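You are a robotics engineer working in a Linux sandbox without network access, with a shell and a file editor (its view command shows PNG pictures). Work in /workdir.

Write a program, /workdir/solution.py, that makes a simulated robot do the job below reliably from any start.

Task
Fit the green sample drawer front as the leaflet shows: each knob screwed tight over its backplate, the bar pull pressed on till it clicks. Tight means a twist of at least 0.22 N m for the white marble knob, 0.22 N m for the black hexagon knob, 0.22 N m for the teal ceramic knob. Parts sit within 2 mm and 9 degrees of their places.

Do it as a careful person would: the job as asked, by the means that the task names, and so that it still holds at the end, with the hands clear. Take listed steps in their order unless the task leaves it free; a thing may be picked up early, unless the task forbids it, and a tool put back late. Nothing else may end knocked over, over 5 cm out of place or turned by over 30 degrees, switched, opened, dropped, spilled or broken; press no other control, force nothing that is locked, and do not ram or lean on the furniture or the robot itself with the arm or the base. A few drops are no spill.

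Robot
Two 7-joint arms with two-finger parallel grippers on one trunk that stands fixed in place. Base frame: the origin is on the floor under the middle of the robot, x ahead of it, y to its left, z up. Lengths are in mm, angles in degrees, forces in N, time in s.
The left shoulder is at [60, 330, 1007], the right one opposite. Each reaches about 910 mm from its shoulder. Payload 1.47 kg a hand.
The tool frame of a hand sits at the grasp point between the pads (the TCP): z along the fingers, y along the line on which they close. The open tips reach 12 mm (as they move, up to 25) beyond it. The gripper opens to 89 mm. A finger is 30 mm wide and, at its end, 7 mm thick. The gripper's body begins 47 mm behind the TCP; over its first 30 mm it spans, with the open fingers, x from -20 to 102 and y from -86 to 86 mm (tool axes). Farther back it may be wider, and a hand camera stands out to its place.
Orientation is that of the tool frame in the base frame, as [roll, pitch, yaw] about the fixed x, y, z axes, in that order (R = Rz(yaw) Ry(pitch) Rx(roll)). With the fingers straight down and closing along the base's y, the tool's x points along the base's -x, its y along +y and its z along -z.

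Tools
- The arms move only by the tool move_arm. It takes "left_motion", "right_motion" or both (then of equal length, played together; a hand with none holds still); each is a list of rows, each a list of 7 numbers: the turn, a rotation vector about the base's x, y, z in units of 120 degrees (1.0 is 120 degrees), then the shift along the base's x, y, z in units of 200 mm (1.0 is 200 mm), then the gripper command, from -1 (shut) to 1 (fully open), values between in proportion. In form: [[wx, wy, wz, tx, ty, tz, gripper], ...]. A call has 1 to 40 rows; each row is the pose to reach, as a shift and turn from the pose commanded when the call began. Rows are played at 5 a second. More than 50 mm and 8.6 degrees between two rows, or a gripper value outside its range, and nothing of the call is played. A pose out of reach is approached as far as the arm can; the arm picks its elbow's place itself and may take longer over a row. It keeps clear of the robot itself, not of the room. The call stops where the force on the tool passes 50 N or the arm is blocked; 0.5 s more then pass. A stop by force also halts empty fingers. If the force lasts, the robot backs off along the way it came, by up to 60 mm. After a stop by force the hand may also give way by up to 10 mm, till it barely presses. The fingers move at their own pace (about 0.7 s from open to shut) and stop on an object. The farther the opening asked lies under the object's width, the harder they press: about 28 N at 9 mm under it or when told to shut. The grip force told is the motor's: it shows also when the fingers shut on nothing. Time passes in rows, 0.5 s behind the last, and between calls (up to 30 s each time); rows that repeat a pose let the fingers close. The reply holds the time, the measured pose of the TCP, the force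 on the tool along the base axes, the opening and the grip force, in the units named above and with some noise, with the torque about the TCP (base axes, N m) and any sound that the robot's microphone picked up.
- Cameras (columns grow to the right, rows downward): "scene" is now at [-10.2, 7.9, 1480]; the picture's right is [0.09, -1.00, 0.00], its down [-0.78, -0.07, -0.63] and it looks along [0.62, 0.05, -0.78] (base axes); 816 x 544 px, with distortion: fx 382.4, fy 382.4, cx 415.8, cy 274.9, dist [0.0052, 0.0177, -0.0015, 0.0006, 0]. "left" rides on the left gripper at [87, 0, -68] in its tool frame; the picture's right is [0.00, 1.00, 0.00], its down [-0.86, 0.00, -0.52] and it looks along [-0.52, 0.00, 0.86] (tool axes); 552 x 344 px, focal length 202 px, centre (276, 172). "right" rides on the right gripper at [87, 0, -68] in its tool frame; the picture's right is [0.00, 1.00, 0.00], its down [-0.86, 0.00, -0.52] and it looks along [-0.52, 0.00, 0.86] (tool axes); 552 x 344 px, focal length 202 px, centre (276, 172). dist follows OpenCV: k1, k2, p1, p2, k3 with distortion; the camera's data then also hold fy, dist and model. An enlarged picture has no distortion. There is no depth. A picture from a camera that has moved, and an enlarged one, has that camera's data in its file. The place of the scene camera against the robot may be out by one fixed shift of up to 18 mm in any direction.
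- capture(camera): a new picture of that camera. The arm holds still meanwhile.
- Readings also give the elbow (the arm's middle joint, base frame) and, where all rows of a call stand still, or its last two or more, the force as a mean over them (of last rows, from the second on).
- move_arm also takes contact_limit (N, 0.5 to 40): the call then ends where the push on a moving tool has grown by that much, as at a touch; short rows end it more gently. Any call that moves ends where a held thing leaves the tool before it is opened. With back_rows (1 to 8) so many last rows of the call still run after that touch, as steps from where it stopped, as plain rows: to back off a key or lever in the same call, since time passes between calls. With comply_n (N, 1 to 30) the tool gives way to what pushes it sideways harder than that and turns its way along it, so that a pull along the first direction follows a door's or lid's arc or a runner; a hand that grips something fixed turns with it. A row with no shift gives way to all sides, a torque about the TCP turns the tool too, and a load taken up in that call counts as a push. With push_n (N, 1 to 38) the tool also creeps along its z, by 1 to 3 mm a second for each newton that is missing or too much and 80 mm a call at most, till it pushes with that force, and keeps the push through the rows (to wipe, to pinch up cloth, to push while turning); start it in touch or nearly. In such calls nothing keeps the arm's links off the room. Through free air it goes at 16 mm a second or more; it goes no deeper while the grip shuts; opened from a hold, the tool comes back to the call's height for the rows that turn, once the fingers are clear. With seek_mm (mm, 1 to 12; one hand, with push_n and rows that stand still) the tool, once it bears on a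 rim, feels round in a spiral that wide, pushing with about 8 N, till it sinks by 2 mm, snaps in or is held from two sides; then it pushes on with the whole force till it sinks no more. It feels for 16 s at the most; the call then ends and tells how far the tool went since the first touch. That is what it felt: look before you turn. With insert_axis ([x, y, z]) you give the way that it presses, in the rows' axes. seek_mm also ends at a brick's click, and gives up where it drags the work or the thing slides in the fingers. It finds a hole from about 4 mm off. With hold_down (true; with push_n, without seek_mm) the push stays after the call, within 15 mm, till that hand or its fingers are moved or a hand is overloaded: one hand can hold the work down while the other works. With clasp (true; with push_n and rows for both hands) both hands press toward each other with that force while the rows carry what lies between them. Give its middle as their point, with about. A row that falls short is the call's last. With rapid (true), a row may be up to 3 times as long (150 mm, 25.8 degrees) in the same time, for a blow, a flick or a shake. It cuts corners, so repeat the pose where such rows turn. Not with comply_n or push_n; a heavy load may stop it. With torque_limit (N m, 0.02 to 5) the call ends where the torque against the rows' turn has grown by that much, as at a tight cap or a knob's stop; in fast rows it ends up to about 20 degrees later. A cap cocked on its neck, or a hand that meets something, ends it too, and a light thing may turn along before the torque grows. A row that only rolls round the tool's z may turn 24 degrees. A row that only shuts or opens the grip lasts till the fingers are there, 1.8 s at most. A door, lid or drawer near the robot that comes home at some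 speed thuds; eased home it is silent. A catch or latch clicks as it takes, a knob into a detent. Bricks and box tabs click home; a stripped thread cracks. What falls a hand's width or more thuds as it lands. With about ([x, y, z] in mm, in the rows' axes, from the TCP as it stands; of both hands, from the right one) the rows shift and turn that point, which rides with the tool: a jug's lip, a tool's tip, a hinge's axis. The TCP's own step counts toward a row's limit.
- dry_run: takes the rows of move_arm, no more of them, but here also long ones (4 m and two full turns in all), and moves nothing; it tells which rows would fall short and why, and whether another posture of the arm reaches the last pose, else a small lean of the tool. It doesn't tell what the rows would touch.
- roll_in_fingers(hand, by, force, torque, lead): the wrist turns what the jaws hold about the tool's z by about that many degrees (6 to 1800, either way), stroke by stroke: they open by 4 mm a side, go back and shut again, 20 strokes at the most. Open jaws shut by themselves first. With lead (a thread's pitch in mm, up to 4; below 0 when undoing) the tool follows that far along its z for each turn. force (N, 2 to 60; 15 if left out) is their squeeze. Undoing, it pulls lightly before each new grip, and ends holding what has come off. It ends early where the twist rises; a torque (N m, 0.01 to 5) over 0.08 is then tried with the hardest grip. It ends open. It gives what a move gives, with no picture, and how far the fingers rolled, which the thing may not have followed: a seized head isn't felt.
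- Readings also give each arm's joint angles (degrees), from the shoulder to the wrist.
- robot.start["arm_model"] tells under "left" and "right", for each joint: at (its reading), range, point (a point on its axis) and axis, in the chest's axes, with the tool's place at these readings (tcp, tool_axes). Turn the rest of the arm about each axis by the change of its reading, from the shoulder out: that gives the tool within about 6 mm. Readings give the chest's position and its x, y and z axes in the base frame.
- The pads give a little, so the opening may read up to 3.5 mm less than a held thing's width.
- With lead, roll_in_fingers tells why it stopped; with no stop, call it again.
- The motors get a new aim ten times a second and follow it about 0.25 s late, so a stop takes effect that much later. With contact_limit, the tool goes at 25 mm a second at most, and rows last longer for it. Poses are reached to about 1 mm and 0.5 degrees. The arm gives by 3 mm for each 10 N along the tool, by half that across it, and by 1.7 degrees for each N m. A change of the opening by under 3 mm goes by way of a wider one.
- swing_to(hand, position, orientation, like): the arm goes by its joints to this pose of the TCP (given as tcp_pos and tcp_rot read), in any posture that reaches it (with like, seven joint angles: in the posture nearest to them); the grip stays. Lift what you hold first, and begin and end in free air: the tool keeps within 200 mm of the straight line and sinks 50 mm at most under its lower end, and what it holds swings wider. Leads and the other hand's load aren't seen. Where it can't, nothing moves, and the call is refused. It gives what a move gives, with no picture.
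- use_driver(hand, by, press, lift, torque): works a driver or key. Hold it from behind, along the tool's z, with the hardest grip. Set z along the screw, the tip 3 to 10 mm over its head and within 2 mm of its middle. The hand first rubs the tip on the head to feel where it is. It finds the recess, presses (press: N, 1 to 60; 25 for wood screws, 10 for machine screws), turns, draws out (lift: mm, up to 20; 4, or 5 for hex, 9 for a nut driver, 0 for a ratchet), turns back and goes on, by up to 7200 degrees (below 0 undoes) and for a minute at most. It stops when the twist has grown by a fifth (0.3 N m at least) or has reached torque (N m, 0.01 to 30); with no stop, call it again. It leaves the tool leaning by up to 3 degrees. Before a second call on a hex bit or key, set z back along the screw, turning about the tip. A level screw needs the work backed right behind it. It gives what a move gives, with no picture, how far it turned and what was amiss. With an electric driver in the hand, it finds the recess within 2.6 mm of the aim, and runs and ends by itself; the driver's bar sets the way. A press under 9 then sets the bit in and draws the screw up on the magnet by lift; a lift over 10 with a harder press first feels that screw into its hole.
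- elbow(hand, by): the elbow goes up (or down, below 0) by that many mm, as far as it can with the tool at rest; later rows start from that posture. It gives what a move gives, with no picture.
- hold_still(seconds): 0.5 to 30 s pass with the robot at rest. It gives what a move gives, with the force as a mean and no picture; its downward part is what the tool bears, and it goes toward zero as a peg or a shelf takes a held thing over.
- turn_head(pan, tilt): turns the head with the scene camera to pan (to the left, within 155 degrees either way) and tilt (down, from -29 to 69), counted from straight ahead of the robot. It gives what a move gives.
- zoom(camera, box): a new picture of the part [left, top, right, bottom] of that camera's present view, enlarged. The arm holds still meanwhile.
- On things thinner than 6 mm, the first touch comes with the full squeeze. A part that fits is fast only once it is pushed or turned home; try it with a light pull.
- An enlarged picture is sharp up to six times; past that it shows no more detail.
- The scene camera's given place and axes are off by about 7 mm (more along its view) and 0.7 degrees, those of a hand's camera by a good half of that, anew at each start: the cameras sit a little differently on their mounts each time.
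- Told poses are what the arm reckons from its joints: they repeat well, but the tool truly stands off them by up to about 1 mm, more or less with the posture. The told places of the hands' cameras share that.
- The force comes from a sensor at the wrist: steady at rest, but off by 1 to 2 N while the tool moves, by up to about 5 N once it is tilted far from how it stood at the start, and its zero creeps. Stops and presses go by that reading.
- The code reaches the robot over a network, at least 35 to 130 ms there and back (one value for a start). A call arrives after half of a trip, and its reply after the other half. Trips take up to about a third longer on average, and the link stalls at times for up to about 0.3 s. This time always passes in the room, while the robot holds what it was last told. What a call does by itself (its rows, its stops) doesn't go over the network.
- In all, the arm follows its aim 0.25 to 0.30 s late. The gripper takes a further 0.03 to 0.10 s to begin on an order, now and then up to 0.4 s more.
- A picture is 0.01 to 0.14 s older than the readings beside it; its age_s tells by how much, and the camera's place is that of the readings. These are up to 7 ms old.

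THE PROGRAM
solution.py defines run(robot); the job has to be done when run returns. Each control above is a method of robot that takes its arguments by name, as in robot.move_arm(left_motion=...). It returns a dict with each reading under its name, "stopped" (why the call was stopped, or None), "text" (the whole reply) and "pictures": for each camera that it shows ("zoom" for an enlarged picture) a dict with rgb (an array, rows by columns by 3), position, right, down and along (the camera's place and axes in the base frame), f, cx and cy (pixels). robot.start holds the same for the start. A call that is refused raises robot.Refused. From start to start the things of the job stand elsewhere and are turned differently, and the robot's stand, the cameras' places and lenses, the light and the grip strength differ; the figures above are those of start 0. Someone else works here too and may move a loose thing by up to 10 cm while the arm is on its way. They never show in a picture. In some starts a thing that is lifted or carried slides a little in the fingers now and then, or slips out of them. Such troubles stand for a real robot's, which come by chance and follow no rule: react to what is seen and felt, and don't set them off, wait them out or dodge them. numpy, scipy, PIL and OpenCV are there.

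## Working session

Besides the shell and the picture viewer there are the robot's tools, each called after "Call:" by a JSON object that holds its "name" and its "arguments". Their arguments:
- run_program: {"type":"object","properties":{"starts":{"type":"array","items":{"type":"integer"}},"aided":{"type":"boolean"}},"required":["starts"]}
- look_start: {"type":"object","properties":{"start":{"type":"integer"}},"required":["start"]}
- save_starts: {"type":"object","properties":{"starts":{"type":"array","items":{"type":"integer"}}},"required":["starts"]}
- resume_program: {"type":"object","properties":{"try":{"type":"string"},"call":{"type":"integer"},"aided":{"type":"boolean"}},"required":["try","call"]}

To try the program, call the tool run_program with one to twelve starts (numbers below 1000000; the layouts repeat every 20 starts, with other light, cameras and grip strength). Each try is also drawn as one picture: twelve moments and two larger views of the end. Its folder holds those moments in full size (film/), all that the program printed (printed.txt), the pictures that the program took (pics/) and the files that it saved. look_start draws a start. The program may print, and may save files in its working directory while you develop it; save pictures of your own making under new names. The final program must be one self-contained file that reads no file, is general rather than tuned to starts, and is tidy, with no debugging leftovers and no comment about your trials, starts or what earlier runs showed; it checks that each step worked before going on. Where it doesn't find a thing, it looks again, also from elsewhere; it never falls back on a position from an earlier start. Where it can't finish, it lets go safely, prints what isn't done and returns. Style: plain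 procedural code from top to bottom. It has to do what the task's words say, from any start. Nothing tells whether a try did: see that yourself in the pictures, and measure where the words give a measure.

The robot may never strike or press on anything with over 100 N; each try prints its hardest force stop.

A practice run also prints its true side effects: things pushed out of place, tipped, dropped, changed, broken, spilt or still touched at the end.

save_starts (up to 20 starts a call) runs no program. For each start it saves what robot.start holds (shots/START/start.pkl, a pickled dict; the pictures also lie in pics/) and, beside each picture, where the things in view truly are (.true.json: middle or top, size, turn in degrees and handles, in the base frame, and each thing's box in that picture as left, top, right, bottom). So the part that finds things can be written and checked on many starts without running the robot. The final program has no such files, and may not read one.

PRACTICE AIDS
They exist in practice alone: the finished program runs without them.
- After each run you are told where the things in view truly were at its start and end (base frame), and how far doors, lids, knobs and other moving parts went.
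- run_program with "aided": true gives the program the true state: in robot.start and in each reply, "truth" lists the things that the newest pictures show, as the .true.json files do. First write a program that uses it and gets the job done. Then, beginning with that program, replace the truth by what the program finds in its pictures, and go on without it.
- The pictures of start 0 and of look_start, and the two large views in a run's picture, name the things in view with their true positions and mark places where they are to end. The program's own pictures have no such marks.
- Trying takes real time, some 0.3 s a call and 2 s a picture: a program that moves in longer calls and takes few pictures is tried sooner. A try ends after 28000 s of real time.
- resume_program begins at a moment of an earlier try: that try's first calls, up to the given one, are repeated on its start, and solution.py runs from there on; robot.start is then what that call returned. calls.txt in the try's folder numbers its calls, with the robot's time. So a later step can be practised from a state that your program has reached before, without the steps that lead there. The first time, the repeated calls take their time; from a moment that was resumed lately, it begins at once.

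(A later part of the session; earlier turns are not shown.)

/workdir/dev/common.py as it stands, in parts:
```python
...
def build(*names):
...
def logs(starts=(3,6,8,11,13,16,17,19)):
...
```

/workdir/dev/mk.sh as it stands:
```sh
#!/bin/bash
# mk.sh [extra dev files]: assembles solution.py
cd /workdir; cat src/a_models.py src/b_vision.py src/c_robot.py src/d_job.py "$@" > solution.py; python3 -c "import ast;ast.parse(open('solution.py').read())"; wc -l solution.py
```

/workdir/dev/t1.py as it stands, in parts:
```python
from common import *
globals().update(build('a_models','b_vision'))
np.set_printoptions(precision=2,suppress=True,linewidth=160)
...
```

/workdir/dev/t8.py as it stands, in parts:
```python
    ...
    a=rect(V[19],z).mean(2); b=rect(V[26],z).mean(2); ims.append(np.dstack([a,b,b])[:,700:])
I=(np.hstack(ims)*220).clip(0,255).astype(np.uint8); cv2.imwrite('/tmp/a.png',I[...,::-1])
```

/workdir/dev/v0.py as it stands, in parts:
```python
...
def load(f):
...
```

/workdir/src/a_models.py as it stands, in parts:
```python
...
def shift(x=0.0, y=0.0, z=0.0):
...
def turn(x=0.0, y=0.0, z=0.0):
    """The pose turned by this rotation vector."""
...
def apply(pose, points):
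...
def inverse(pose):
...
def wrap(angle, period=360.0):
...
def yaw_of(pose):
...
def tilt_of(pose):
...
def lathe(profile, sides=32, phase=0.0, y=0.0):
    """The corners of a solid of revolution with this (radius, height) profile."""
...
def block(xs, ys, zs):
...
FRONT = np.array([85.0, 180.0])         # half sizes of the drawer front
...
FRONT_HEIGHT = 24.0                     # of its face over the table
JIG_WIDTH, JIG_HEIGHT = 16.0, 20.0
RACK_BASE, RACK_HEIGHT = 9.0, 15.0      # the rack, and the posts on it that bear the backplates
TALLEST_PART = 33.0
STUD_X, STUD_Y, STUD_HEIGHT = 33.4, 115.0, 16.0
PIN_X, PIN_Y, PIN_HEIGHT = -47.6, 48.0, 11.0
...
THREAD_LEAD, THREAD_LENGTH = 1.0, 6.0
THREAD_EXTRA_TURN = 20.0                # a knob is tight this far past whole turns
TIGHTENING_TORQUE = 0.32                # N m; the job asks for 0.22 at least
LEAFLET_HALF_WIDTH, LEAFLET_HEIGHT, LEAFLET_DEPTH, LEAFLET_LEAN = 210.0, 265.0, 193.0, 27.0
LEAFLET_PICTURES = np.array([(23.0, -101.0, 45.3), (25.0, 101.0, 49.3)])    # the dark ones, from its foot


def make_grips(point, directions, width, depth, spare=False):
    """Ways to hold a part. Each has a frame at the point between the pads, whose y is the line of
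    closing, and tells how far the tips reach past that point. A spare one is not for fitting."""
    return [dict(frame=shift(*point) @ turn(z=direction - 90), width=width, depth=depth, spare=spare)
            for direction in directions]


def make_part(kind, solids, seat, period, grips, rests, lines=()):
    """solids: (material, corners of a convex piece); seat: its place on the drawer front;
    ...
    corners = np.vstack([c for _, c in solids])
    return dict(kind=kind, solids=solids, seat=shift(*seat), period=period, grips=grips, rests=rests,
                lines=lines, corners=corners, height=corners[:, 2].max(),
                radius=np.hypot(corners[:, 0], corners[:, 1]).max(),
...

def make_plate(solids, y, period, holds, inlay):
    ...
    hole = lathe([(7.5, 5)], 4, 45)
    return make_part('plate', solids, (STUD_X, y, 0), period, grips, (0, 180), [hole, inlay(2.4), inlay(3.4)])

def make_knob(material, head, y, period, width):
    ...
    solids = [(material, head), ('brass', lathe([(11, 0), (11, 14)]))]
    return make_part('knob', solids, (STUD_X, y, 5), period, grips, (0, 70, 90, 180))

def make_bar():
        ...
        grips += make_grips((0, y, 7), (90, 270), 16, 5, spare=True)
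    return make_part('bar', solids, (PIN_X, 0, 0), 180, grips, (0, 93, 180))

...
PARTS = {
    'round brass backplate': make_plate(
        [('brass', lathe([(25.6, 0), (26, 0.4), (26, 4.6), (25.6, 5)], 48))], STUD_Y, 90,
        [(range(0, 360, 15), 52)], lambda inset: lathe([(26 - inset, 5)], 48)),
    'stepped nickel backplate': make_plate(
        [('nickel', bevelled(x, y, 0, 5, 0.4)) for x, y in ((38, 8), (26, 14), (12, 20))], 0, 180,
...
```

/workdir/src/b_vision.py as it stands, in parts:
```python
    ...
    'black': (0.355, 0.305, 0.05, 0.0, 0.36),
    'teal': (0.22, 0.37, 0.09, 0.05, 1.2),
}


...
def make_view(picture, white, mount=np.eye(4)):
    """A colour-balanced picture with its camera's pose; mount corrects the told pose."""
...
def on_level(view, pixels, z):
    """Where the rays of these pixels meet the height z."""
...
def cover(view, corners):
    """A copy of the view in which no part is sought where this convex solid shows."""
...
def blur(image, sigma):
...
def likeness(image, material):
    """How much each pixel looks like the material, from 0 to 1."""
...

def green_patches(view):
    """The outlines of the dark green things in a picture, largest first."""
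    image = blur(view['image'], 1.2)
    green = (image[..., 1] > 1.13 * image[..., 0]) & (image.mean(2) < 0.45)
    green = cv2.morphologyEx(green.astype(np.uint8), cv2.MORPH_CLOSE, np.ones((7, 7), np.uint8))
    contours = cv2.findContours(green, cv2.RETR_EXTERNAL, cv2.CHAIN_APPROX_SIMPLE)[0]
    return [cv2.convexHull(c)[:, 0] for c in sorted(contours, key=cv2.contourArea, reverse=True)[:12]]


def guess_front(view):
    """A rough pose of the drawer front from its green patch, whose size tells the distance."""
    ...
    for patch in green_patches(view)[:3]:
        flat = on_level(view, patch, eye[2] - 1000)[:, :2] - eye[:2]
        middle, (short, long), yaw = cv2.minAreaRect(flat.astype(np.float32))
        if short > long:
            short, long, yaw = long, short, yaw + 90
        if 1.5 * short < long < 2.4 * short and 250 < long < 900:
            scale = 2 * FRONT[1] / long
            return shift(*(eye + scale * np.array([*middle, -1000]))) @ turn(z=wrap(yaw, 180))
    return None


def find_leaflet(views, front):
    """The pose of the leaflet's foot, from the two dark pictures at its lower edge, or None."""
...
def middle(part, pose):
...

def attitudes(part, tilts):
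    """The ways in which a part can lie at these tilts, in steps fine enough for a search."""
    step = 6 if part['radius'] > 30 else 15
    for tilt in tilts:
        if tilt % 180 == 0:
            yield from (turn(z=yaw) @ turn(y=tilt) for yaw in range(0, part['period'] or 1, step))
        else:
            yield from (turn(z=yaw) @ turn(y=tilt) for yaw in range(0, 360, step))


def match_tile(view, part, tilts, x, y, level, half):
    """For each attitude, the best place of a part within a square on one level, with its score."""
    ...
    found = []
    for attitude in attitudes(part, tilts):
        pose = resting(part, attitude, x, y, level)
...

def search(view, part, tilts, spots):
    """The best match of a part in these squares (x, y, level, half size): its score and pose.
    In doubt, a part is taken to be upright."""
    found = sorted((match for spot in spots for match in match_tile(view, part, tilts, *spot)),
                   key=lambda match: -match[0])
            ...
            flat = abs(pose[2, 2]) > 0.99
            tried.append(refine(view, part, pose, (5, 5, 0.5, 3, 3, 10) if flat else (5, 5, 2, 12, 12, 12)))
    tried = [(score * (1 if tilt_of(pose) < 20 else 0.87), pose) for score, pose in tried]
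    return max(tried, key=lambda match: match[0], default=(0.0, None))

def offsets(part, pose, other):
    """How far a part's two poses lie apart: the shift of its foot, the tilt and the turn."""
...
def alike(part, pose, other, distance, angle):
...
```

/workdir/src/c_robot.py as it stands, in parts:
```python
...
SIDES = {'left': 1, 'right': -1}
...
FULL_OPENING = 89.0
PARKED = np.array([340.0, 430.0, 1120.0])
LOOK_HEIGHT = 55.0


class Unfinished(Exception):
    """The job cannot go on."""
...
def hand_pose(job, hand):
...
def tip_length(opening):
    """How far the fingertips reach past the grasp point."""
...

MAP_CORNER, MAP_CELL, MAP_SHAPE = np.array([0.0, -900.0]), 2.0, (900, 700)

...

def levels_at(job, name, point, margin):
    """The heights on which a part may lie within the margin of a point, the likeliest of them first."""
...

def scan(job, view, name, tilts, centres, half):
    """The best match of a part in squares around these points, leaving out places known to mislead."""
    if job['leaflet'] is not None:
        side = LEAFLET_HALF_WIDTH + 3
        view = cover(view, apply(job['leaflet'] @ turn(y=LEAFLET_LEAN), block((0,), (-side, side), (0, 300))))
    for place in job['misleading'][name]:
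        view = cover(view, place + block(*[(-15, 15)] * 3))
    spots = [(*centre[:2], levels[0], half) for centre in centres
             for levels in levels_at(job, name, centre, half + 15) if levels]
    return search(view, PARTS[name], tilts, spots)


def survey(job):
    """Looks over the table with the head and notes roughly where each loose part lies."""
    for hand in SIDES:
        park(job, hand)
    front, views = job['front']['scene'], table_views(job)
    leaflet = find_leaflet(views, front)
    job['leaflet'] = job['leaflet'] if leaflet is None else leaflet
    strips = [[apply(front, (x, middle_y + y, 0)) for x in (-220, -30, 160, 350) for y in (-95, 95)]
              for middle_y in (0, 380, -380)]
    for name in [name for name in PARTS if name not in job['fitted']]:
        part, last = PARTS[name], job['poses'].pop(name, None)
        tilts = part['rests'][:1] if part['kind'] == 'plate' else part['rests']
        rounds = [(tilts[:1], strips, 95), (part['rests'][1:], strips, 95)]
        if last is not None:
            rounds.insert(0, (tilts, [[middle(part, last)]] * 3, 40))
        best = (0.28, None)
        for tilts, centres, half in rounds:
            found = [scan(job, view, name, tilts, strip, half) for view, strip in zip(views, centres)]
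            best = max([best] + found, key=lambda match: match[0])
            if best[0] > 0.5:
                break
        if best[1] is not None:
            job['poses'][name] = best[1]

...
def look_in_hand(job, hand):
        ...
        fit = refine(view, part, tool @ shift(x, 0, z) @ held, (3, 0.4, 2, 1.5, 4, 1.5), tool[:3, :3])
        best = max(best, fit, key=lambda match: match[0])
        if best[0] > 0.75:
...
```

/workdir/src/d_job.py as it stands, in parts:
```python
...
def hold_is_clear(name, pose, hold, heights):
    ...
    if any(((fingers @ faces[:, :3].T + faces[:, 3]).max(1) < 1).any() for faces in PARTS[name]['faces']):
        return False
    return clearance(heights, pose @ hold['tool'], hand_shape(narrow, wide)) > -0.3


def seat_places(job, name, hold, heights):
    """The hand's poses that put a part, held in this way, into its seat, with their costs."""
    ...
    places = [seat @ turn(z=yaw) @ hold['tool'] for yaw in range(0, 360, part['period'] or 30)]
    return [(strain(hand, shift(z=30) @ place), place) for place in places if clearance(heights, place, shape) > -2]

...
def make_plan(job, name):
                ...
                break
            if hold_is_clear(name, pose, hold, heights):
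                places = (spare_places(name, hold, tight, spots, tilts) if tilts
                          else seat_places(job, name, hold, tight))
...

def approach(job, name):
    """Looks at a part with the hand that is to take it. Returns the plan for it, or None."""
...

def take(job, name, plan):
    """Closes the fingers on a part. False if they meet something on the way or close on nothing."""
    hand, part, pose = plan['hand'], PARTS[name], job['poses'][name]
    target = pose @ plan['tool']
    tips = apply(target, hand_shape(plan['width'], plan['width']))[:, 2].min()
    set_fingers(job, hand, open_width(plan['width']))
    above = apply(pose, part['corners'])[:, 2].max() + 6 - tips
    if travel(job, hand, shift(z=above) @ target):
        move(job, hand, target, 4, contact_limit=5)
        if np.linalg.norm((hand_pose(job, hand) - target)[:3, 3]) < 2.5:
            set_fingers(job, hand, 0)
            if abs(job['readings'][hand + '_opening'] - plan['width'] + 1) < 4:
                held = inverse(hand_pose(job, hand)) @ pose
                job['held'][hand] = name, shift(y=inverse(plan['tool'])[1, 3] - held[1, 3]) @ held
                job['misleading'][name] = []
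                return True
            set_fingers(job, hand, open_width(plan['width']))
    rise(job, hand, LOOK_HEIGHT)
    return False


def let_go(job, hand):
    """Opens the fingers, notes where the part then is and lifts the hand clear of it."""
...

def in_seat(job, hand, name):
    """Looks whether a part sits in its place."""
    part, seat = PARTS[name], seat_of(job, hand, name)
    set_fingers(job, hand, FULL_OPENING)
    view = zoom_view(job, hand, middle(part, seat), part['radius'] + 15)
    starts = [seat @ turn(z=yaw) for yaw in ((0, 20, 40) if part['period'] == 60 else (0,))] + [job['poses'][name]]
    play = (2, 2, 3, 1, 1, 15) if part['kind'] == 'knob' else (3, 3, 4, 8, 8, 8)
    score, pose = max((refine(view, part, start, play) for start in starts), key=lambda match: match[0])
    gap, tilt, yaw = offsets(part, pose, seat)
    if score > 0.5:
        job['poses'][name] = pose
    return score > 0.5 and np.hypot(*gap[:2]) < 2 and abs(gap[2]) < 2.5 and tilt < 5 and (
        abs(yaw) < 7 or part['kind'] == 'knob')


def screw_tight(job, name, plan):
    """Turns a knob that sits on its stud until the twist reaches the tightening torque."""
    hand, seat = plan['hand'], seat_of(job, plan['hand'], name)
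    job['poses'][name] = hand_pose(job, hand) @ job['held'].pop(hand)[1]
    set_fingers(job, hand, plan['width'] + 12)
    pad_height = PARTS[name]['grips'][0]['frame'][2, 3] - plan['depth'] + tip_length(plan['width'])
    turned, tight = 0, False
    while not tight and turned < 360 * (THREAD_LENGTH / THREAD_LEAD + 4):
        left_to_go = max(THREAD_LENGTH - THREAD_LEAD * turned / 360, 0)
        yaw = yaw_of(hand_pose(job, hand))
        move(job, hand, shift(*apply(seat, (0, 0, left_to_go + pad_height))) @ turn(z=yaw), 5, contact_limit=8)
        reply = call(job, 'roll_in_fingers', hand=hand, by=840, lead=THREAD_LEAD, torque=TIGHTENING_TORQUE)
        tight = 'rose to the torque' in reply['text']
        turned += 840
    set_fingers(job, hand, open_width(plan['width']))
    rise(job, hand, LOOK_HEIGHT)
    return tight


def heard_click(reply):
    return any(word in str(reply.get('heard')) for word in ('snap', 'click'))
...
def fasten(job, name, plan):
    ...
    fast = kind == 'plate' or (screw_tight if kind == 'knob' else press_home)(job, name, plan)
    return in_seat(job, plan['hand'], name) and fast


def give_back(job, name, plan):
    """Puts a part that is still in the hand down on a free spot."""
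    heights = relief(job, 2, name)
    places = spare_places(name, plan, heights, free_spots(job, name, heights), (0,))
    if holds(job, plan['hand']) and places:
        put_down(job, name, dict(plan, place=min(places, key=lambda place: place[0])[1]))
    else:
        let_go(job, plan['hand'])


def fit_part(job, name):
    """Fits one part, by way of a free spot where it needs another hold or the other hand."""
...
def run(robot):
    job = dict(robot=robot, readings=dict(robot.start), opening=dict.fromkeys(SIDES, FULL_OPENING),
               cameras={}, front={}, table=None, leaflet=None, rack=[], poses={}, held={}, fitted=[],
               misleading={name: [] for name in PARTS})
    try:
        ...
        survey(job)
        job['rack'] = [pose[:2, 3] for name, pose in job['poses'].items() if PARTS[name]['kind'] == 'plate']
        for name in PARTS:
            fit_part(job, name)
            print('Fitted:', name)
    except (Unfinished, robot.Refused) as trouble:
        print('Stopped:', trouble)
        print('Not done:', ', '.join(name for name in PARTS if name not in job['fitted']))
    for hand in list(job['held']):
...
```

```bash
cd /workdir && python3 - <<'EOF'
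import re
def sub(f,a,b,n=1):
    s=open(f).read(); assert s.count(a)>=1,(f,a); assert n!=1 or s.count(a)==1,(f,a,s.count(a)); open(f,'w').write(s.replace(a,b))
A,B,C,D=['src/%s.py'%n for n in ('a_models','b_vision','c_robot','d_job')]
sub(A,"""JIG_WIDTH, JIG_HEIGHT = 16.0, 20.0
RACK_BASE, RACK_HEIGHT = 9.0, 15.0      # the rack, and the posts on it that bear the backplates
""","")
sub(A,"THREAD_EXTRA_TURN = 20.0 ","THREAD_EXTRA_TURN = 26.0 ")
sub(A,"""LEAFLET_HALF_WIDTH, LEAFLET_HEIGHT""","""RACK = np.array([50.0, 100.0])          # half sizes of the rack on which the backplates lie
LEAFLET_HALF_WIDTH, LEAFLET_HEIGHT""")
sub(A,"""from its foot

""","""from its foot

# The top faces of the drawer front with its studs, pins and jig, and those of the rack.
FRONT_TOPS = [block(*np.c_[-FRONT, FRONT], (0,)), block((-100, 100), (-195, 195), (-22,))]
FRONT_TOPS += [block((x, 100), (y, 195), (-10,)) * (*corner, 1)
               for x, y in ((51, 180), (85, 138)) for corner in itertools.product((-1, 1), repeat=2)]
FRONT_TOPS += [lathe([(5, STUD_HEIGHT)], 8) + (STUD_X, y, 0) for y in (-STUD_Y, 0, STUD_Y)]
FRONT_TOPS += [lathe([(3, PIN_HEIGHT)], 8) + (PIN_X, y, 0) for y in (-PIN_Y, PIN_Y)]
RACK_TOPS = [block(*np.c_[-RACK, RACK], (5,))] + [block((-22, 22), (y - 10, y + 10), (15,)) for y in (-72, 0, 72)]

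""")
sub(A,"def make_part(kind, solids, seat, period, grips, rests, lines=()):","def make_part(kind, solids, seat, period, grips, rests, leans, lines=()):")
sub(A,"""period: of its symmetry (0 if round); rests: the tilts at which it can lie; lines: its inlay.\"\"\"""","""period: of its symmetry (0 if round); rests: the tilts at which it can lie; leans: further
    tilts where it lies against something; lines: its inlay.\"\"\"""")
sub(A,"""rests=rests,
                lines=lines,""","""rests=rests,
                leans=leans, lines=lines,""")
sub(A,"""    return make_part('plate', solids, (STUD_X, y, 0), period, grips, (0, 180), [hole, inlay(2.4), inlay(3.4)])""",
"""    return make_part('plate', solids, (STUD_X, y, 0), period, grips, (0, 180), (20, 42, 66),
                     [hole, inlay(2.4), inlay(3.4)])""")
sub(A,"(0, 70, 90, 180))","(0, 70, 90, 180), (30,))")
sub(A,"(0, 93, 180))","(0, 93, 180), (15, 35))")

sub(B,"""    'teal': (0.22, 0.37, 0.09, 0.05, 1.2),
""","""    'teal': (0.22, 0.37, 0.09, 0.05, 1.2),
    'wood': (0.42, 0.235, 0.055, 0.4, 1.3),
""")
sub(B,'''def green_patches(view):
    """The outlines of the dark green things in a picture, largest first."""
    image = blur(view['image'], 1.2)
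    green = (image[..., 1] > 1.13 * image[..., 0]) & (image.mean(2) < 0.45)
    green = cv2.morphologyEx(green.astype(np.uint8), cv2.MORPH_CLOSE, np.ones((7, 7), np.uint8))
    contours = cv2.findContours(green, cv2.RETR_EXTERNAL, cv2.CHAIN_APPROX_SIMPLE)[0]
    return [cv2.convexHull(c)[:, 0] for c in sorted(contours, key=cv2.contourArea, reverse=True)[:12]]
''','''def patches(mask):
    """The convex outlines of the patches in a mask, largest first."""
    mask = cv2.morphologyEx(mask.astype(np.uint8), cv2.MORPH_CLOSE, np.ones((7, 7), np.uint8))
    contours = cv2.findContours(mask, cv2.RETR_EXTERNAL, cv2.CHAIN_APPROX_SIMPLE)[0]
    return [cv2.convexHull(c)[:, 0] for c in sorted(contours, key=cv2.contourArea, reverse=True)[:12]]


def green_patches(view):
    image = blur(view['image'], 1.2)
    return patches((image[..., 1] > 1.13 * image[..., 0]) & (image.mean(2) < 0.45))


def rectangle(view, patch, z):
    """The rectangle round a patch at the height z: its pose, with y along it, and its half sizes."""
    centre, sizes, yaw = cv2.minAreaRect(on_level(view, patch, z)[:, :2].astype(np.float32))
    return shift(*centre, z) @ turn(z=wrap(yaw + 90 * (sizes[0] > sizes[1]), 180)), np.sort(sizes) / 2
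''')
sub(B,'''        flat = on_level(view, patch, eye[2] - 1000)[:, :2] - eye[:2]
        middle, (short, long), yaw = cv2.minAreaRect(flat.astype(np.float32))
        if short > long:
            short, long, yaw = long, short, yaw + 90
        if 1.5 * short < long < 2.4 * short and 250 < long < 900:
            scale = 2 * FRONT[1] / long
            return shift(*(eye + scale * np.array([*middle, -1000]))) @ turn(z=wrap(yaw, 180))
    return None
''','''        pose, (short, long) = rectangle(view, patch, eye[2] - 1000)
        if 1.5 * short < long < 2.4 * short and 125 < long < 450:
            return shift(*(pose[:3, 3] - eye) * (FRONT[1] / long - 1)) @ pose
    return None


def find_rack(views, front):
    """The pose of the wooden rack's foot, or None."""
    table = front[2, 3] - FRONT_HEIGHT
    for view in views:
        view = cover(view, apply(front, np.vstack(FRONT_TOPS) * (1.05, 1.03, 1)))
        for patch in patches((likeness(blur(view['image'], 1.2), 'wood') > 0.5) & (view['covered'] == 0))[:4]:
            pose, sizes = rectangle(view, patch, table + 4)
            if abs(sizes - RACK).max() < 8:
                return shift(z=-4) @ pose
    return None
''')
sub(B,'''def attitudes(part, tilts):
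    """The ways in which a part can lie at these tilts, in steps fine enough for a search."""
    step = 6 if part['radius'] > 30 else 15
    for tilt in tilts:
        if tilt % 180 == 0:
            yield from (turn(z=yaw) @ turn(y=tilt) for yaw in range(0, part['period'] or 1, step))
        else:
            yield from (turn(z=yaw) @ turn(y=tilt) for yaw in range(0, 360, step))


def match_tile(view, part, tilts, x, y, level, half):''','''def attitudes(part, tilts, leans=(0,)):
    """The ways in which a part can lie at these tilts and leans, in steps fine enough for a search."""
    found = []
    for tilt, lean in itertools.product(tilts, leans):
        step = (6 if part['radius'] > 30 else 15) * (2 if lean else 1)
        yaws = range(0, 360 if tilt % 180 else part['period'] or 1, step)
        found += [turn(z=side) @ turn(y=lean) @ turn(z=yaw - side) @ turn(y=tilt)
                  for yaw in yaws for side in range(0, 360 if lean else 1, 45)]
    return found


def match_tile(view, part, ways, x, y, level, half):''')
sub(B,"for attitude in attitudes(part, tilts):","for attitude in ways:")
sub(B,'''def search(view, part, tilts, spots):
    """The best match of a part in these squares (x, y, level, half size): its score and pose.
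    In doubt, a part is taken to be upright."""
    found = sorted((match for spot in spots for match in match_tile(view, part, tilts, *spot)),''','''def search(view, part, ways, spots):
    """The best match of a part in one of these attitudes and squares (x, y, level, half size):
    its score and pose. In doubt, a part is taken to be upright."""
    found = sorted((match for spot in spots for match in match_tile(view, part, ways, *spot)),''')
sub(B,"(5, 5, 2, 12, 12, 12)))\n    tried = [(score * (1 if tilt_of(pose) < 20 else 0.87), pose) for score, pose in tried]\n    return max(tried, key=lambda match: match[0], default=(0.0, None))",
"(5, 5, 2, 12, 12, 12)))\n    return best_of((score * (1 if tilt_of(pose) < 45 else 0.87), pose) for score, pose in tried)")
sub(B,'''def search(view''','''def best_of(matches):
    return max(matches, key=lambda match: match[0], default=(0.0, None))


def search(view''')
EOF
cat dev/t1.py dev/t3.py | head -70
```

```text
from common import *
globals().update(build('a_models','b_vision'))
np.set_printoptions(precision=2,suppress=True,linewidth=160)
cal={}
for s,L in logs():
    t0=time.time()
    T=L[-1][2]; tb=T['sample drawer front']['centre']
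    white=table_colour(L[2][1]['zoom'])
    v=make_view(L[2][1]['zoom'],white)
    g=guess_front(v); g2=snap_front(v,g); f,_=fit_border([v],g2,(20,20,20,5),[1e-3]*6)
    print(s,tb,'guess',g[:3,3],yaw_of(g).round(1),'snap',g2[:3,3],'fit',f[:3,3],yaw_of(f).round(2))
    cal[s]={}
    for h in('left','right'):
        pics=[p[h] for tag,p,_,_ in L if tag=='cal' and h in p]
        w=table_colour(pics[1]); vs=[make_view(p,w) for p in pics]
        f1=snap_front(vs[1],f)
        f2,m=fit_border(vs,f1,(20,20,20,3),(5,5,5,.7,.7,.7))
        f3,m=fit_border(vs,shift(z=764-f2[2,3])@f2,(20,20,.01,3),(5,5,5,.7,.7,.7))
        print('   ',h,f1[:3,3],f2[:3,3],f3[:3,3],yaw_of(f3).round(2),m[:3,3],np.degrees(Rotation.from_matrix(m[:3,:3]).as_rotvec()))
        cal[s][h]=(w,m,f3)
    f3=shift(tb[0],tb[1],764); m0=inverse(v['pose'])@f3@inverse(f)@v['pose']; _,m=fit_border([dict(v,pose=v['pose']@m0)],f3,[1e-3]*4,(10,10,10,.7,.7,.7)); m=m0@m
    cal[s]['scene']=(white,m,f3); print('    scene',m[:3,3],np.degrees(Rotation.from_matrix(m[:3,:3]).as_rotvec()),round(time.time()-t0,1))
pickle.dump(cal,open('/tmp/cal.pkl','wb'))
from common import *
G=build('a_models','b_vision'); globals().update(G)
np.set_printoptions(precision=3,suppress=True,linewidth=160)
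cal=pickle.load(open('/tmp/cal.pkl','rb'))
st={}
def add(k,px):
    l=px.mean(-1); sh=(px+0.01)/(3*l[:,None]+0.03); st.setdefault(k,[]).append(np.c_[sh[:,0],sh[:,2],l][np.random.default_rng(0).integers(0,len(l),300)])
for s,L in logs():
    for i,(tag,p,T,r) in enumerate(L):
        if tag.startswith('look ') or (tag=='survey' and s!=13):
            h='scene' if tag=='survey' else 'left' if 'plate' in tag else 'right'
            w,m,f=cal[s][h]; v=make_view(p['zoom'],w,m); v['image']=blur(v['image'],.8)
            for n,part in PARTS.items():
                if tname(n) not in T or (h!='scene' and tname(n) not in tag): continue
                P=true_pose(G,n,T[tname(n)])
                if not in_picture(v,project(v,P[:3,3]),60): continue
                for mat,mask in paint(part,P,v['pose'][:3,3],lambda c:project(v,c),v['image'].shape[:2]).items():
                    mask=cv2.erode(mask.astype(np.uint8),np.ones((7,7),np.uint8))>0
                    if mask.sum()>10: add((mat,n[:5],h=='scene'),v['image'][mask])
            if i==2:
                add(('green','',1),sample(v['image'],project(v,apply(f,block(np.arange(-30,20,5.),np.arange(-160,160,5.),[0])))[None])[0])
                add(('wood','',1),sample(v['image'],project(v,apply(f,block(np.arange(0,10,1.),np.arange(230,270,5.),[-16])))[None])[0])
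        if tag=='cal':
            h=list(p)[0]; w,m,f=cal[s][h]; v=make_view(p[h],w,m)
            add(('green','',0),sample(v['image'],project(v,apply(f,block(np.arange(-30,20,5.),np.arange(-100,100,5.),[0])))[None])[0])
for k in sorted(st):
    a=np.vstack(st[k]); print(k,'r',np.percentile(a[:,0],[5,50,95]),'b',np.percentile(a[:,1],[5,50,95]),'l',np.percentile(a[:,2],[2,10,50,90,98]))
```

```bash
cd /workdir && cat > dev/t9.py <<'EOF'
from common import *
import v0
G=build('a_models','b_vision'); globals().update(G)
np.set_printoptions(precision=1,suppress=True,linewidth=160)
cal=pickle.load(open('/tmp/cal.pkl','rb'))
ims=[]
for s,L in logs():
    w,m,f=cal[s]['scene']
    vs=[make_view(p['zoom'],w,m) for tag,p,T,r in L if tag=='survey']
    g=guess_front(make_view(L[2][1]['zoom'],w,m))
    r=find_rack(vs,f)
    print(s,len(vs),g[:3,3],yaw_of(g).round(1),None if r is None else ((inverse(f)@r)[:3,3],yaw_of(r).round(1)))
    for view in vs:
        view = cover(view, apply(f, np.vstack(FRONT_TOPS) * (1.05, 1.03, 1)))
        mk=(likeness(blur(view['image'], 1.2), 'wood') > 0.5) & (view['covered'] == 0)
        for patch in patches(mk)[:3]:
            pose, sizes = rectangle(view, patch, 744)
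            if sizes[0]>30 and sizes[1]<130 and abs(pose[0,3]-650)<100: print('   ',sizes,(inverse(f)@pose)[:2,3]); ims.append(np.hstack([(view['image']*200).clip(0,255),mk[...,None]*np.ones(3)*255])[::2,::2])
cv2.imwrite('/tmp/a.png',np.vstack(ims[:4])[...,::-1])
EOF
cd dev && python3 t9.py
```

```text
3 3 [603.8 148.9 767.2] 0.0 (array([ 44.2, 325.1, -24. ]), np.float64(0.0))
    [ 51.6 100.9] [ 44.2 325.1]
    [51.5 74.9] [ 44.5 299. ]
6 3 [604.3  -0.  766.4] -0.0 (array([ 44.4, 325.6, -24. ]), np.float64(-0.0))
    [ 51.6 100.5] [ 44.4 325.6]
    [51.6 76.7] [ 44.3 301.8]
8 3 [603.9  99.3 767. ] 0.1 (array([ 44.3, 325.3, -24. ]), np.float64(0.5))
    [ 51.2 101. ] [ 44.3 325.3]
    [51.2 73.6] [ 44.1 298. ]
11 3 [653.6  -0.1 766.3] 0.1 (array([ 44. , 325.4, -24. ]), np.float64(-0.1))
    [ 51.6 100.5] [ 44.  325.4]
    [51.  70.4] [ 44.5 295.3]
13 3 [555.5  49.6 766.8] 0.1 (array([ 44.7, 325.3, -24. ]), np.float64(-0.1))
    [ 51.1 100.3] [ 44.7 325.3]
    [50.9 80.1] [ 44.5 305.2]
16 3 [555.6 -49.9 766.3] 0.1 (array([ 44.4, 325.5, -24. ]), np.float64(0.0))
    [ 51.4 100.4] [ 44.4 325.5]
    [51.4 65.6] [ 44.4 290.7]
17 3 [653.9  99.4 766.4] 0.1 (array([ 44.2, 325.2, -24. ]), np.float64(0.0))
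    [ 51.7 100.7] [ 44.2 325.2]
    [51.6 83.1] [ 44.3 307.6]
19 3 [604.1  99.3 767.2] 0.1 (array([ 44.5, 325.3, -24. ]), np.float64(0.3))
    [ 51.2 100.9] [ 44.5 325.3]
    [51.2 70.6] [ 43.8 295. ][ WARN:0@1.960] global loadsave.cpp:1063 imwrite_ Unsupported depth image for selected encoder is fallbacked to CV_8U.
```

```bash
cd /workdir && cat > dev/ed.py <<'EOF'
A,B,C,D=['/workdir/src/%s.py'%n for n in ('a_models','b_vision','c_robot','d_job')]
def sub(f,a,b,n=1):
    s=open(f).read(); assert s.count(a)==n,(f,a,s.count(a)); open(f,'w').write(s.replace(a,b))
def func(f,name,new):
    """replace a top-level function (new may be empty or hold several)"""
    import re
    s=open(f).read(); m=re.search(r'^def %s\(.*?(?=^\S(?<!\))|\Z)'%name,s.replace('\ndef %s('%name,'\ndef %s('%name),re.S|re.M)
    i=s.index('\ndef %s('%name)+1
    m=re.search(r'\n\n\n(?=\S)',s[i:]); j=i+m.end() if m else len(s)
    new=new.strip('\n'); open(f,'w').write(s[:i]+(new+('\n\n\n' if m else '\n') if new else '')+s[j:])
EOF
cat > /tmp/e.py <<'EOF'
import sys; sys.path.insert(0,'/workdir/dev')
from ed import *
func(C,'relief','''
def relief(job, margin, *without):
    """A map of how high things stand on the table, each widened by the margin."""
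    solids = [apply(job['front']['scene'], top) for top in FRONT_TOPS]
    solids += [apply(pose, corners) for name, pose in job['poses'].items() if name not in without
               for _, corners in PARTS[name]['solids']]
    if job['rack'] is not None:
        solids += [apply(job['rack'], top) for top in RACK_TOPS]
    if job['leaflet'] is not None:
        solids += [leaflet_slice(job, height, 8) for height in np.arange(5, LEAFLET_HEIGHT + 10, 8)]
    heights = np.full(MAP_SHAPE, job['table'], np.float32)
    for corners in sorted(solids, key=lambda corners: corners[:, 2].max()):
        cells = ((corners[:, :2] - MAP_CORNER) / MAP_CELL).round().astype(np.int32)
        cv2.fillConvexPoly(heights, cv2.convexHull(cells), corners[:, 2].max())
    size = 2 * int(margin / MAP_CELL) + 1
    return cv2.dilate(heights, cv2.getStructuringElement(cv2.MORPH_ELLIPSE, (size, size)))
''')
sub(C,"MAP_CORNER, MAP_CELL, MAP_SHAPE = np.array([0.0, -900.0]), 2.0, (900, 700)","MAP_CORNER, MAP_CELL, MAP_SHAPE = np.array([100.0, -900.0]), 1.0, (1800, 1100)")
func(C,'levels_at','''
def heights_near(job, heights, point, half):
    """The heights in a square round a point, as far as a part may come to lie on them."""
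    found = height_at(heights, point + filled((-half, half), (-half, half), (0, 0), 3))
    return np.where(found < job['table'] + FRONT_HEIGHT + 7, found, job['table'])


def settle(heights, part, pose, eye):
    """Slides a part along the line of sight until it lies on what is under its middle."""
    sight = middle(part, pose) - eye
    for drop in np.arange(-FRONT_HEIGHT - 2, FRONT_HEIGHT + 2):
        moved = shift(*sight * drop / -sight[2]) @ pose
        if apply(moved, part['corners'])[:, 2].min() < height_at(heights, middle(part, moved)) + 0.5:
            return moved
    return pose
''')
func(C,'scan','''
def scan(job, view, name, tilts, centres, half):
    """The best match of a part in squares around these points, leaving out places known to mislead."""
    part, heights = PARTS[name], relief(job, 4, *PARTS)
    if job['leaflet'] is not None:
        side = LEAFLET_HALF_WIDTH + 3
        view = cover(view, apply(job['leaflet'] @ turn(y=LEAFLET_LEAN), block((0,), (-side, side), (0, 300))))
    for place in job['misleading'][name]:
        view = cover(view, place + block(*[(-15, 15)] * 3))
    spots = [(*centre[:2], heights_near(job, heights, centre, half).mean(), half) for centre in centres]
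    score, pose = search(view, part, attitudes(part, tilts), spots)
    return score, settle(heights, part, pose, view['pose'][:3, 3]) if score else None
''')
func(C,'survey','''
def survey(job):
    """Looks over the table with the head and notes roughly where each loose part lies."""
    for hand in SIDES:
        park(job, hand)
    front, views = job['front']['scene'], table_views(job)
    for thing, pose in (('leaflet', find_leaflet(views, front)), ('rack', find_rack(views, front))):
        job[thing] = job[thing] if pose is None else pose
    strips = [[apply(front, (x, middle_y + y, 0)) for x in (-220, -30, 160, 350) for y in (-95, 95)]
              for middle_y in (0, 380, -380)]
    for name in [name for name in PARTS if name not in job['fitted']]:
        part, last = PARTS[name], job['poses'].pop(name, None)
        rounds = [(part['rests'][:1], strips, 95), (part['rests'][1:], strips, 95)]
        if last is not None:
            rounds.insert(0, (part['rests'][:1 if part['kind'] == 'plate' else None], [[middle(part, last)]] * 3, 40))
        best = (0.28, None)
        for tilts, centres, half in rounds:
            best = best_of([best] + [scan(job, view, name, tilts, strip, half) for view, strip in zip(views, centres)])
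            if best[0] > 0.5:
                break
        if best[1] is not None:
            job['poses'][name] = best[1]
''')
func(C,'look_at','''
def setbacks_near(job, pose):
    """How often something has gone wrong with a hand close to this pose."""
    return sum(np.linalg.norm((pose - other)[:3, 3]) < 30 and np.linalg.norm(turn_vector(pose @ inverse(other))) < 35
               for other in job['setbacks'])


def measure(job, view, name):
    """The score and the pose of a part near its noted place, however it lies there."""
    part, expected = PARTS[name], job['poses'][name]
    centre = middle(part, expected)
    levels, counts = np.unique(heights_near(job, relief(job, 0, name), centre, 45), return_counts=True)
    spots = [(*centre[:2], level, 30) for level in levels[counts > 0.03 * counts.sum()]]
    best = (0.0, None)
    for leans in ((0,), part['leans']):
        found = search(view, part, attitudes(part, part['rests'], leans), spots)
        perched = [refine(view, part, pose, (5, 5, 6, 15, 15, 15)) for pose in (expected, found[1]) if pose is not None]
        best = best_of([best, found] + [(0.95 * trust(pose) * score, pose) for score, pose in perched])
        if best[0] > (0.85 if part['kind'] == 'plate' else 0.65):
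            break
    return best


def look_at(job, hands, name):
    """Measures a part from close by with the camera of one of these hands. Returns that hand, or
    None if the part isn't where it was thought to be."""
    part, heights, stations = PARTS[name], relief(job, 10), []
    centre = middle(part, job['poses'][name])
    for hand, yaw, back, up in itertools.product(hands, range(-120, 121, 30), (0, 40, 80, 120), (75, 110)):
        station = shift(*centre) @ turn(z=yaw) @ shift(-back, 0, up + 0.3 * part['radius'])
        if clearance(heights, station, hand_shape(FULL_OPENING, FULL_OPENING)) > 15:
            cost = strain(hand, station) + back / 30 + up / 20 + 3 * setbacks_near(job, station)
            stations.append((cost, hand, station))
    cost, hand, station = min(stations, key=lambda entry: entry[0], default=(np.inf, None, None))
    if cost < np.inf:
        use_hand(job, hand)
        set_fingers(job, hand, FULL_OPENING)
        travel(job, hand, station)
        score, pose = measure(job, zoom_view(job, hand, centre, part['radius'] + 30), name)
        if score > 0.48:
            job['poses'][name] = pose
            return hand
        job['setbacks'].append(station)
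    job['misleading'][name].append(centre)
    return None
''')
sub(C,"best = max(best, fit, key=lambda match: match[0])","best = best_of([best, fit])")
sub(B,'''its score and pose. In doubt, a part is taken to be upright."""''','''its score and pose."""''')
sub(B,"(score * (1 if tilt_of(pose) < 45 else 0.87), pose)","(score * trust(pose), pose)")
sub(B,'''def best_of(''','''def trust(pose):
    """In doubt, a part is taken to be upright."""
    return 1 if tilt_of(pose) < 45 else 0.87


def best_of(''')

# ---- job
sub(D,"""            if hold_is_clear(name, pose, hold, heights):
""","""            if not setbacks_near(job, pose @ hold['tool']) and hold_is_clear(name, pose, hold, heights):
""")
func(D,'approach','''
def drag_clear(job, name):
    """Drags a part that offers no hold toward open ground, with the shut fingertips on top of it."""
    part, pose = PARTS[name], job['poses'][name]
    heights, crowding = relief(job, 2, name), relief(job, 25, name)
    points, centre = apply(pose, part_shape(name)), middle(part, pose)
    top = shift(*centre[:2], points[np.hypot(*(points - centre)[:, :2].T) < 15, 2].max())
    drags = []
    for direction in range(0, 360, 15):
        steps = [turn(z=direction) @ shift(length) @ turn(z=-direction) for length in (0, 15, 30, 45, 60)]
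        climb = -min(0, *(clearance(heights, step @ pose, part_shape(name)) for step in steps[1:]))
        ground = np.minimum(height_at(crowding, apply(steps[-1], points)) - points[:, 2].min(), 30).clip(0).mean()
        for hand, yaw, lean in itertools.product(SIDES, range(-90, 91, 30), (0, -20, -40)):
            start = top @ turn(z=yaw) @ turn(y=lean) @ shift(z=tip_length(0))
            cost = climb + ground / 3 + (strain(hand, start) + strain(hand, steps[-1] @ start)) / 4
            if cost < np.inf and all(clearance(heights, step @ start, hand_shape(0, 0)) > -1 for step in steps):
                drags.append((cost + 5 * setbacks_near(job, steps[-1] @ start), hand, start, steps[-1]))
    if not drags:
        raise Unfinished(f'the {name} lies where no hand can get at it')
    _, hand, start, step = min(drags, key=lambda drag: drag[0])
    use_hand(job, hand)
    set_fingers(job, hand, 0)
    travel(job, hand, shift(z=apply(pose, part['corners'])[:, 2].max() - top[2, 3] + 8) @ start)
    if move(job, hand, shift(z=-12) @ start, 2, contact_limit=3):
        move(job, hand, step @ hand_pose(job, hand), 3, push_n=5)
    rise(job, hand, LOOK_HEIGHT)
    job['setbacks'].append(step @ start)
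''')
func(D,'take','''
def take(job, name, plan):
    """Closes the fingers on a part. False if they meet something on the way or close on nothing."""
    hand, part, pose = plan['hand'], PARTS[name], job['poses'][name]
    target, seen_from = pose @ plan['tool'], hand_pose(job, hand)
    tips = apply(target, hand_shape(plan['width'], plan['width']))[:, 2].min()
    set_fingers(job, hand, open_width(plan['width']))
    above = apply(pose, part['corners'])[:, 2].max() + 6 - tips
    if travel(job, hand, shift(z=above) @ target):
        move(job, hand, target, 4, contact_limit=5)
        if np.linalg.norm((hand_pose(job, hand) - target)[:3, 3]) < 2.5:
            set_fingers(job, hand, 0)
            if abs(job['readings'][hand + '_opening'] - plan['width'] + 1) < 4:
                held = inverse(hand_pose(job, hand)) @ pose
                job['held'][hand] = name, shift(y=inverse(plan['tool'])[1, 3] - held[1, 3]) @ held
                job['misleading'][name], job['setbacks'] = [], []
                return True
            set_fingers(job, hand, open_width(plan['width']))
    rise(job, hand, LOOK_HEIGHT)
    job['setbacks'] += [target, seen_from]
    return False
''')
func(D,'in_seat','''
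def in_seat(job, hand, name):
    """Whether a part sits in its place, as the hand's camera sees it; None if it can't be made out."""
    part, seat = PARTS[name], seat_of(job, hand, name)
    view = zoom_view(job, hand, middle(part, seat), part['radius'] + 15)
    starts = [seat @ turn(z=yaw) for yaw in range(0, part['period'] or 1, 15)] + [job['poses'][name]]
    play = (2, 2, 3, 1, 1, 15) if part['kind'] == 'knob' else (3, 3, 4, 8, 8, 8)
    score, pose = best_of(refine(view, part, start, play) for start in starts)
    if score < 0.5:
        return None
    job['poses'][name] = pose
    gap, tilt, yaw = offsets(part, pose, seat)
    return bool(np.hypot(*gap[:2]) < 2 and abs(gap[2]) < 2.5 and tilt < 5 and (abs(yaw) < 7 or part['kind'] == 'knob'))


def confirm_seat(job, hand, name):
    """Looks whether a part that was let go sits in its place; if not, also from two other sides."""
    set_fingers(job, hand, FULL_OPENING)
    over = hand_pose(job, hand)
    for yaw in (0, 35, -35):
        if yaw:
            travel(job, hand, over @ turn(z=yaw) @ shift(-15, 0, 10))
        if in_seat(job, hand, name):
            return True
    return False


def plate_has_moved(job, hand, knob):
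    """Looks at the backplate under a knob that is about to go on, and notes if it needs fitting anew."""
    plate = next(name for name, part in PARTS.items()
                 if part['kind'] == 'plate' and part['seat'][1, 3] == PARTS[knob]['seat'][1, 3])
    if in_seat(job, hand, plate) is False:
        job['fitted'].remove(plate)
    return plate not in job['fitted']
''')
func(D,'fit_part','''
def advance(job, name):
    """Takes a part one step on: into its place, or onto a free spot where it needs another hold or
    the other hand. Returns whether it is still known where the part is."""
    part, hands = PARTS[name], list(SIDES)
    for _ in range(2):
        hand = look_at(job, hands, name)
        plan = hand and make_plan(job, name)
        if plan is None or plan['hand'] == hand:
            break
        hands = [plan['hand']]
    if hand and plan is None:
        drag_clear(job, name)
    if plan is None or not take(job, name, plan):
        return False
    if not plan['seats']:
        return put_down(job, name, plan)
    is_on = part['kind'] != 'plate' and alike(part, job['poses'][name], seat_of(job, hand, name), 8, 181)
    if not (is_on or insert(job, name, plan)):
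        return give_back(job, name, plan)
    if fasten(job, name, plan):
        job['fitted'].append(name)
        print('Fitted:', name)
    return True


def still_to_fit(job):
    return [name for name in PARTS if name not in job['fitted']]


def fit_parts(job):
    """Fits the parts in the leaflet's order. One that is lost or was moved is looked for again."""
    tries, known = dict.fromkeys(PARTS, 0), True
    while still_to_fit(job):
        name = still_to_fit(job)[0]
        tries[name] += 1
        if tries[name] > MOST_TRIES:
            raise Unfinished(f'the {name} would not go into its place')
        if not known or name not in job['poses']:
            locate(job, name)
        known = advance(job, name)
''')
func(D,'give_back','''
def give_back(job, name, plan):
    """Puts a part that is still in the hand down on a free spot. False if it is lost."""
    heights = relief(job, 2, name)
    places = spare_places(name, plan, heights, free_spots(job, name, heights), (0,))
    if holds(job, plan['hand']) and places:
        return put_down(job, name, dict(plan, place=min(places, key=lambda place: place[0])[1]))
    let_go(job, plan['hand'])
    return False
''')
sub(D,"return in_seat(job, plan['hand'], name) and fast","return confirm_seat(job, plan['hand'], name) and fast")
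sub(D,"""        return False
    for attempt in range(3):
        look_in_hand""","""        return False
    if kind == 'knob' and plate_has_moved(job, hand, name):
        return False
    for attempt in range(3):
        look_in_hand""")
sub(D,"rack=[], poses={}, held={}, fitted=[],\n               misleading","rack=None, poses={}, held={}, fitted=[],\n               setbacks=[], misleading")
sub(D,"""        job['rack'] = [pose[:2, 3] for name, pose in job['poses'].items() if PARTS[name]['kind'] == 'plate']
        for name in PARTS:
            fit_part(job, name)
            print('Fitted:', name)
""","""        fit_parts(job)
""")
sub(D,"', '.join(name for name in PARTS if name not in job['fitted'])","', '.join(still_to_fit(job))")
func(D,'still_to_fit','')
sub(C,'''def survey(job):''','''def still_to_fit(job):
    return [name for name in PARTS if name not in job['fitted']]


def survey(job):''')
sub(C,"for name in [name for name in PARTS if name not in job['fitted']]:","for name in still_to_fit(job):")
sub(C,"LOOK_HEIGHT = 55.0\n","LOOK_HEIGHT = 55.0\nMOST_TRIES = 30                         # for each part\n")
sub(D,"""    return [(strain(hand, shift(z=30) @ place), place) for place in places if clearance(heights, place, shape) > -2]""",
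"""    taken = yaw_of(job['poses'][name] @ hold['tool'])
    return [(strain(hand, shift(z=30) @ place) + abs(wrap(yaw_of(place) - taken)) / 90, place)
            for place in places if clearance(heights, place, shape) > -2]""")
EOF
python3 /tmp/e.py && cat > dev/trace.py <<'EOF'


# ======== development tracing (not part of the final program)
import time as _time, pickle as _pickle, os as _os
np.set_printoptions(precision=1, suppress=True, linewidth=200)
_T = {}
_OFF = {'round brass backplate': 90, 'stepped nickel backplate': 90, 'copper octagon backplate': 90, 'black hexagon knob': 30, 'bar pull': 90}
_D = open('detail.txt', 'w')
def _say(s, quiet=False):
    if not quiet: print(s, flush=True)
    _D.write(s + '\n'); _D.flush()
def _true(name, pose):
    t = _T.get('brass bar pull' if name == 'bar pull' else name)
    if t is None or pose is None: return ''
    p = PARTS[name]
    return 'err %s tilt %.1f/%s yaw %.1f' % (middle(p, pose) - [*t['centre'][:2], sum(t['foot_top_z']) / 2], tilt_of(pose), t['tilt'], wrap(yaw_of(pose) - t['yaw'] - _OFF.get(name, 0), p['period']) if p['period'] else 0)
def _wrap(fn, show):
    f = globals()[fn]
    def g(*a, **k):
        t0 = _time.process_time(); r = f(*a, **k)
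        s = show(r, *a, **k)
        if s is not None: _say('[%4.0f %4.1f] %s %s' % (_J['job']['readings']['time'], _time.process_time() - t0, fn, s))
        return r
    globals()[fn] = g
_J = {}
_call = call
def call(job, control, **a):
    _J['job'] = job
    r = _call(job, control, **a)
    if r.get('truth') and control in ('zoom', 'capture'):
        for t in r['truth']: _T[t['name']] = t
    h = a.get('hand') or ('left' if 'left_motion' in a else 'right' if 'right_motion' in a else None)
    if h: _say('      . %.1f %s %s %s pos %s rot %s F %s open %s %s %s' % (r['time'], control[:4], h[0], {k: len(v) if 'motion' in k else v for k, v in a.items() if k != 'hand'}, r[h + '_tcp_pos'], r[h + '_tcp_rot'], r[h + '_force'], r[h + '_opening'], (r['stopped'] or '')[:70], r.get('heard') or ''), True)
    if control == 'roll_in_fingers': _say('   roll %s %s %s %s' % (r.get('fingers rolled'), r['stopped'], r[h + '_tcp_pos'], r.get('heard')))
    elif r.get('heard') or (r['stopped'] and 'contact_limit' not in a) or 'push_n' in a: _say('   ! %s %s %s %s' % (control, (r['stopped'] or '')[:70], r.get('heard'), {k: v for k, v in a.items() if 'motion' not in k}))
    return r
_SC = []
_refine = refine
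def refine(*a, **k):
    r = _refine(*a, **k); _SC.append(round(float(r[0]), 2)); return r
def _sc():
    s = max(_SC, default=0); _SC.clear(); return s
def _pl(p):
    if p is None: return 'NONE'
    return '%s seats=%s lean %d w %s cost %.1f place %s yaw %.0f tilt %.0f' % (p['hand'], p['seats'], p['lean'], p['width'], p['cost'], p['place'][:3, 3], yaw_of(p['place']), tilt_of(p['place']))
_wrap('calibrate_hand', lambda r, j, h: '%s %s yaw %.2f mount %s' % (h, j['front'][h][:3, 3], yaw_of(j['front'][h]), j['cameras'][h]['mount'][:3, 3]))
_wrap('survey', lambda r, j: str(_sc()) + ' lf %s rack %s ' % (None if j['leaflet'] is None else '%s %.0f' % (j['leaflet'][:2, 3].round(), yaw_of(j['leaflet'])), j['rack'] is not None) + ' | '.join('%s %s t%.0f' % (n[:3], p[:3, 3].round().astype(int), tilt_of(p)) for n, p in j['poses'].items() if n not in j['fitted']))
_wrap('sweep', lambda r, j, n: '%s %s' % (n, j['poses'].get(n, np.zeros((4, 4)))[:3, 3]))
_wrap('look_at', lambda r, j, h, n: '%s %s %.2f %s %s' % (n[:6], r, _sc(), j['poses'][n][:3, 3], _true(n, j['poses'][n])))
_wrap('make_plan', lambda r, j, n: _pl(r))
_wrap('drag_clear', lambda r, j, n: '')
_wrap('take', lambda r, j, n, p: '%s open %s' % (r, j['readings'][p['hand'] + '_opening']))
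def _held(j, h):
    n, H = j['held'][h]; return '%s %s' % (H[:3, 3], _true(n, hand_pose(j, h) @ H))
_wrap('look_in_hand', lambda r, j, h: '%s %.2f %s' % (r, _sc(), _held(j, h)))
_wrap('put_down', lambda r, j, n, p: '%s %s' % (r, j['poses'][n][:3, 3]))
_wrap('insert', lambda r, j, n, p: '%s foot %.1f open %s' % (r, foot_height(j, p['hand']), j['readings'][p['hand'] + '_opening']))
_wrap('in_seat', lambda r, j, h, n: '%s %s %.2f off %s tilt %.1f yaw %.1f; %s' % (n[:6], r, _sc(), *offsets(PARTS[n], j['poses'][n], seat_of(j, h, n)), _true(n, j['poses'][n])))
_wrap('press_home', lambda r, j, n, p: str(r))
_wrap('travel', lambda r, j, h, t: None if r else 'FAILED %s at %s for %s open %s' % (h, hand_pose(j, h)[:3, 3], t[:3, 3], j['readings'][h + '_opening']))
_wrap('can_follow', lambda r, j, h, s: None if r else _say('refused %s %s yaw %.0f tilt %.0f -> %s yaw %.0f tilt %.0f' % (h, s[1][:3, 3], yaw_of(s[1]), tilt_of(s[1]), s[-1][:3, 3], yaw_of(s[-1]), tilt_of(s[-1])), True))
_advance = advance
def advance(job, name):
    slim = {k: v for k, v in job.items() if k not in ('robot', 'readings', 'cameras')}
    slim['cameras'] = {c: dict(v, image=np.zeros(v['image'].shape[:2] + (0,)), covered=None) for c, v in job['cameras'].items()}
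    _pickle.dump(slim, open('job_%07.1f.pkl' % job['readings']['time'], 'wb'))
    return _advance(job, name)
def _restore(robot):
    """the job as it was saved at the moment from which a try is resumed"""
    import glob
    f = min(glob.glob('/workdir/runs/%s/job_*.pkl' % _RESUME), key=lambda f: abs(float(f[-11:-4]) - robot.start['time']))
    job = dict(_pickle.load(open(f, 'rb')), robot=robot, readings=dict(robot.start)); _J['job'] = job
    call(job, 'hold_still', seconds=0.5)
    return job
_run = run
def run(robot):
    _run(robot); print(' ' * 1500 + '\nEND', _J['job']['fitted'].__len__(), _J['job']['readings']['time'])
EOF
dev/mk.sh dev/trace.py; sed -n '/^def advance/,/^def fit_parts/p' src/d_job.py | head -40
```

```text
1454 solution.py
def advance(job, name):
    """Takes a part one step on: into its place, or onto a free spot where it needs another hold or
    the other hand. Returns whether it is still known where the part is."""
    part, hands = PARTS[name], list(SIDES)
    for _ in range(2):
        hand = look_at(job, hands, name)
        plan = hand and make_plan(job, name)
        if plan is None or plan['hand'] == hand:
            break
        hands = [plan['hand']]
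    if hand and plan is None:
        drag_clear(job, name)
    if plan is None or not take(job, name, plan):
        return False
    if not plan['seats']:
        return put_down(job, name, plan)
    is_on = part['kind'] != 'plate' and alike(part, job['poses'][name], seat_of(job, hand, name), 8, 181)
    if not (is_on or insert(job, name, plan)):
        return give_back(job, name, plan)
    if fasten(job, name, plan):
        job['fitted'].append(name)
        print('Fitted:', name)
    return True


def fit_parts(job):
```

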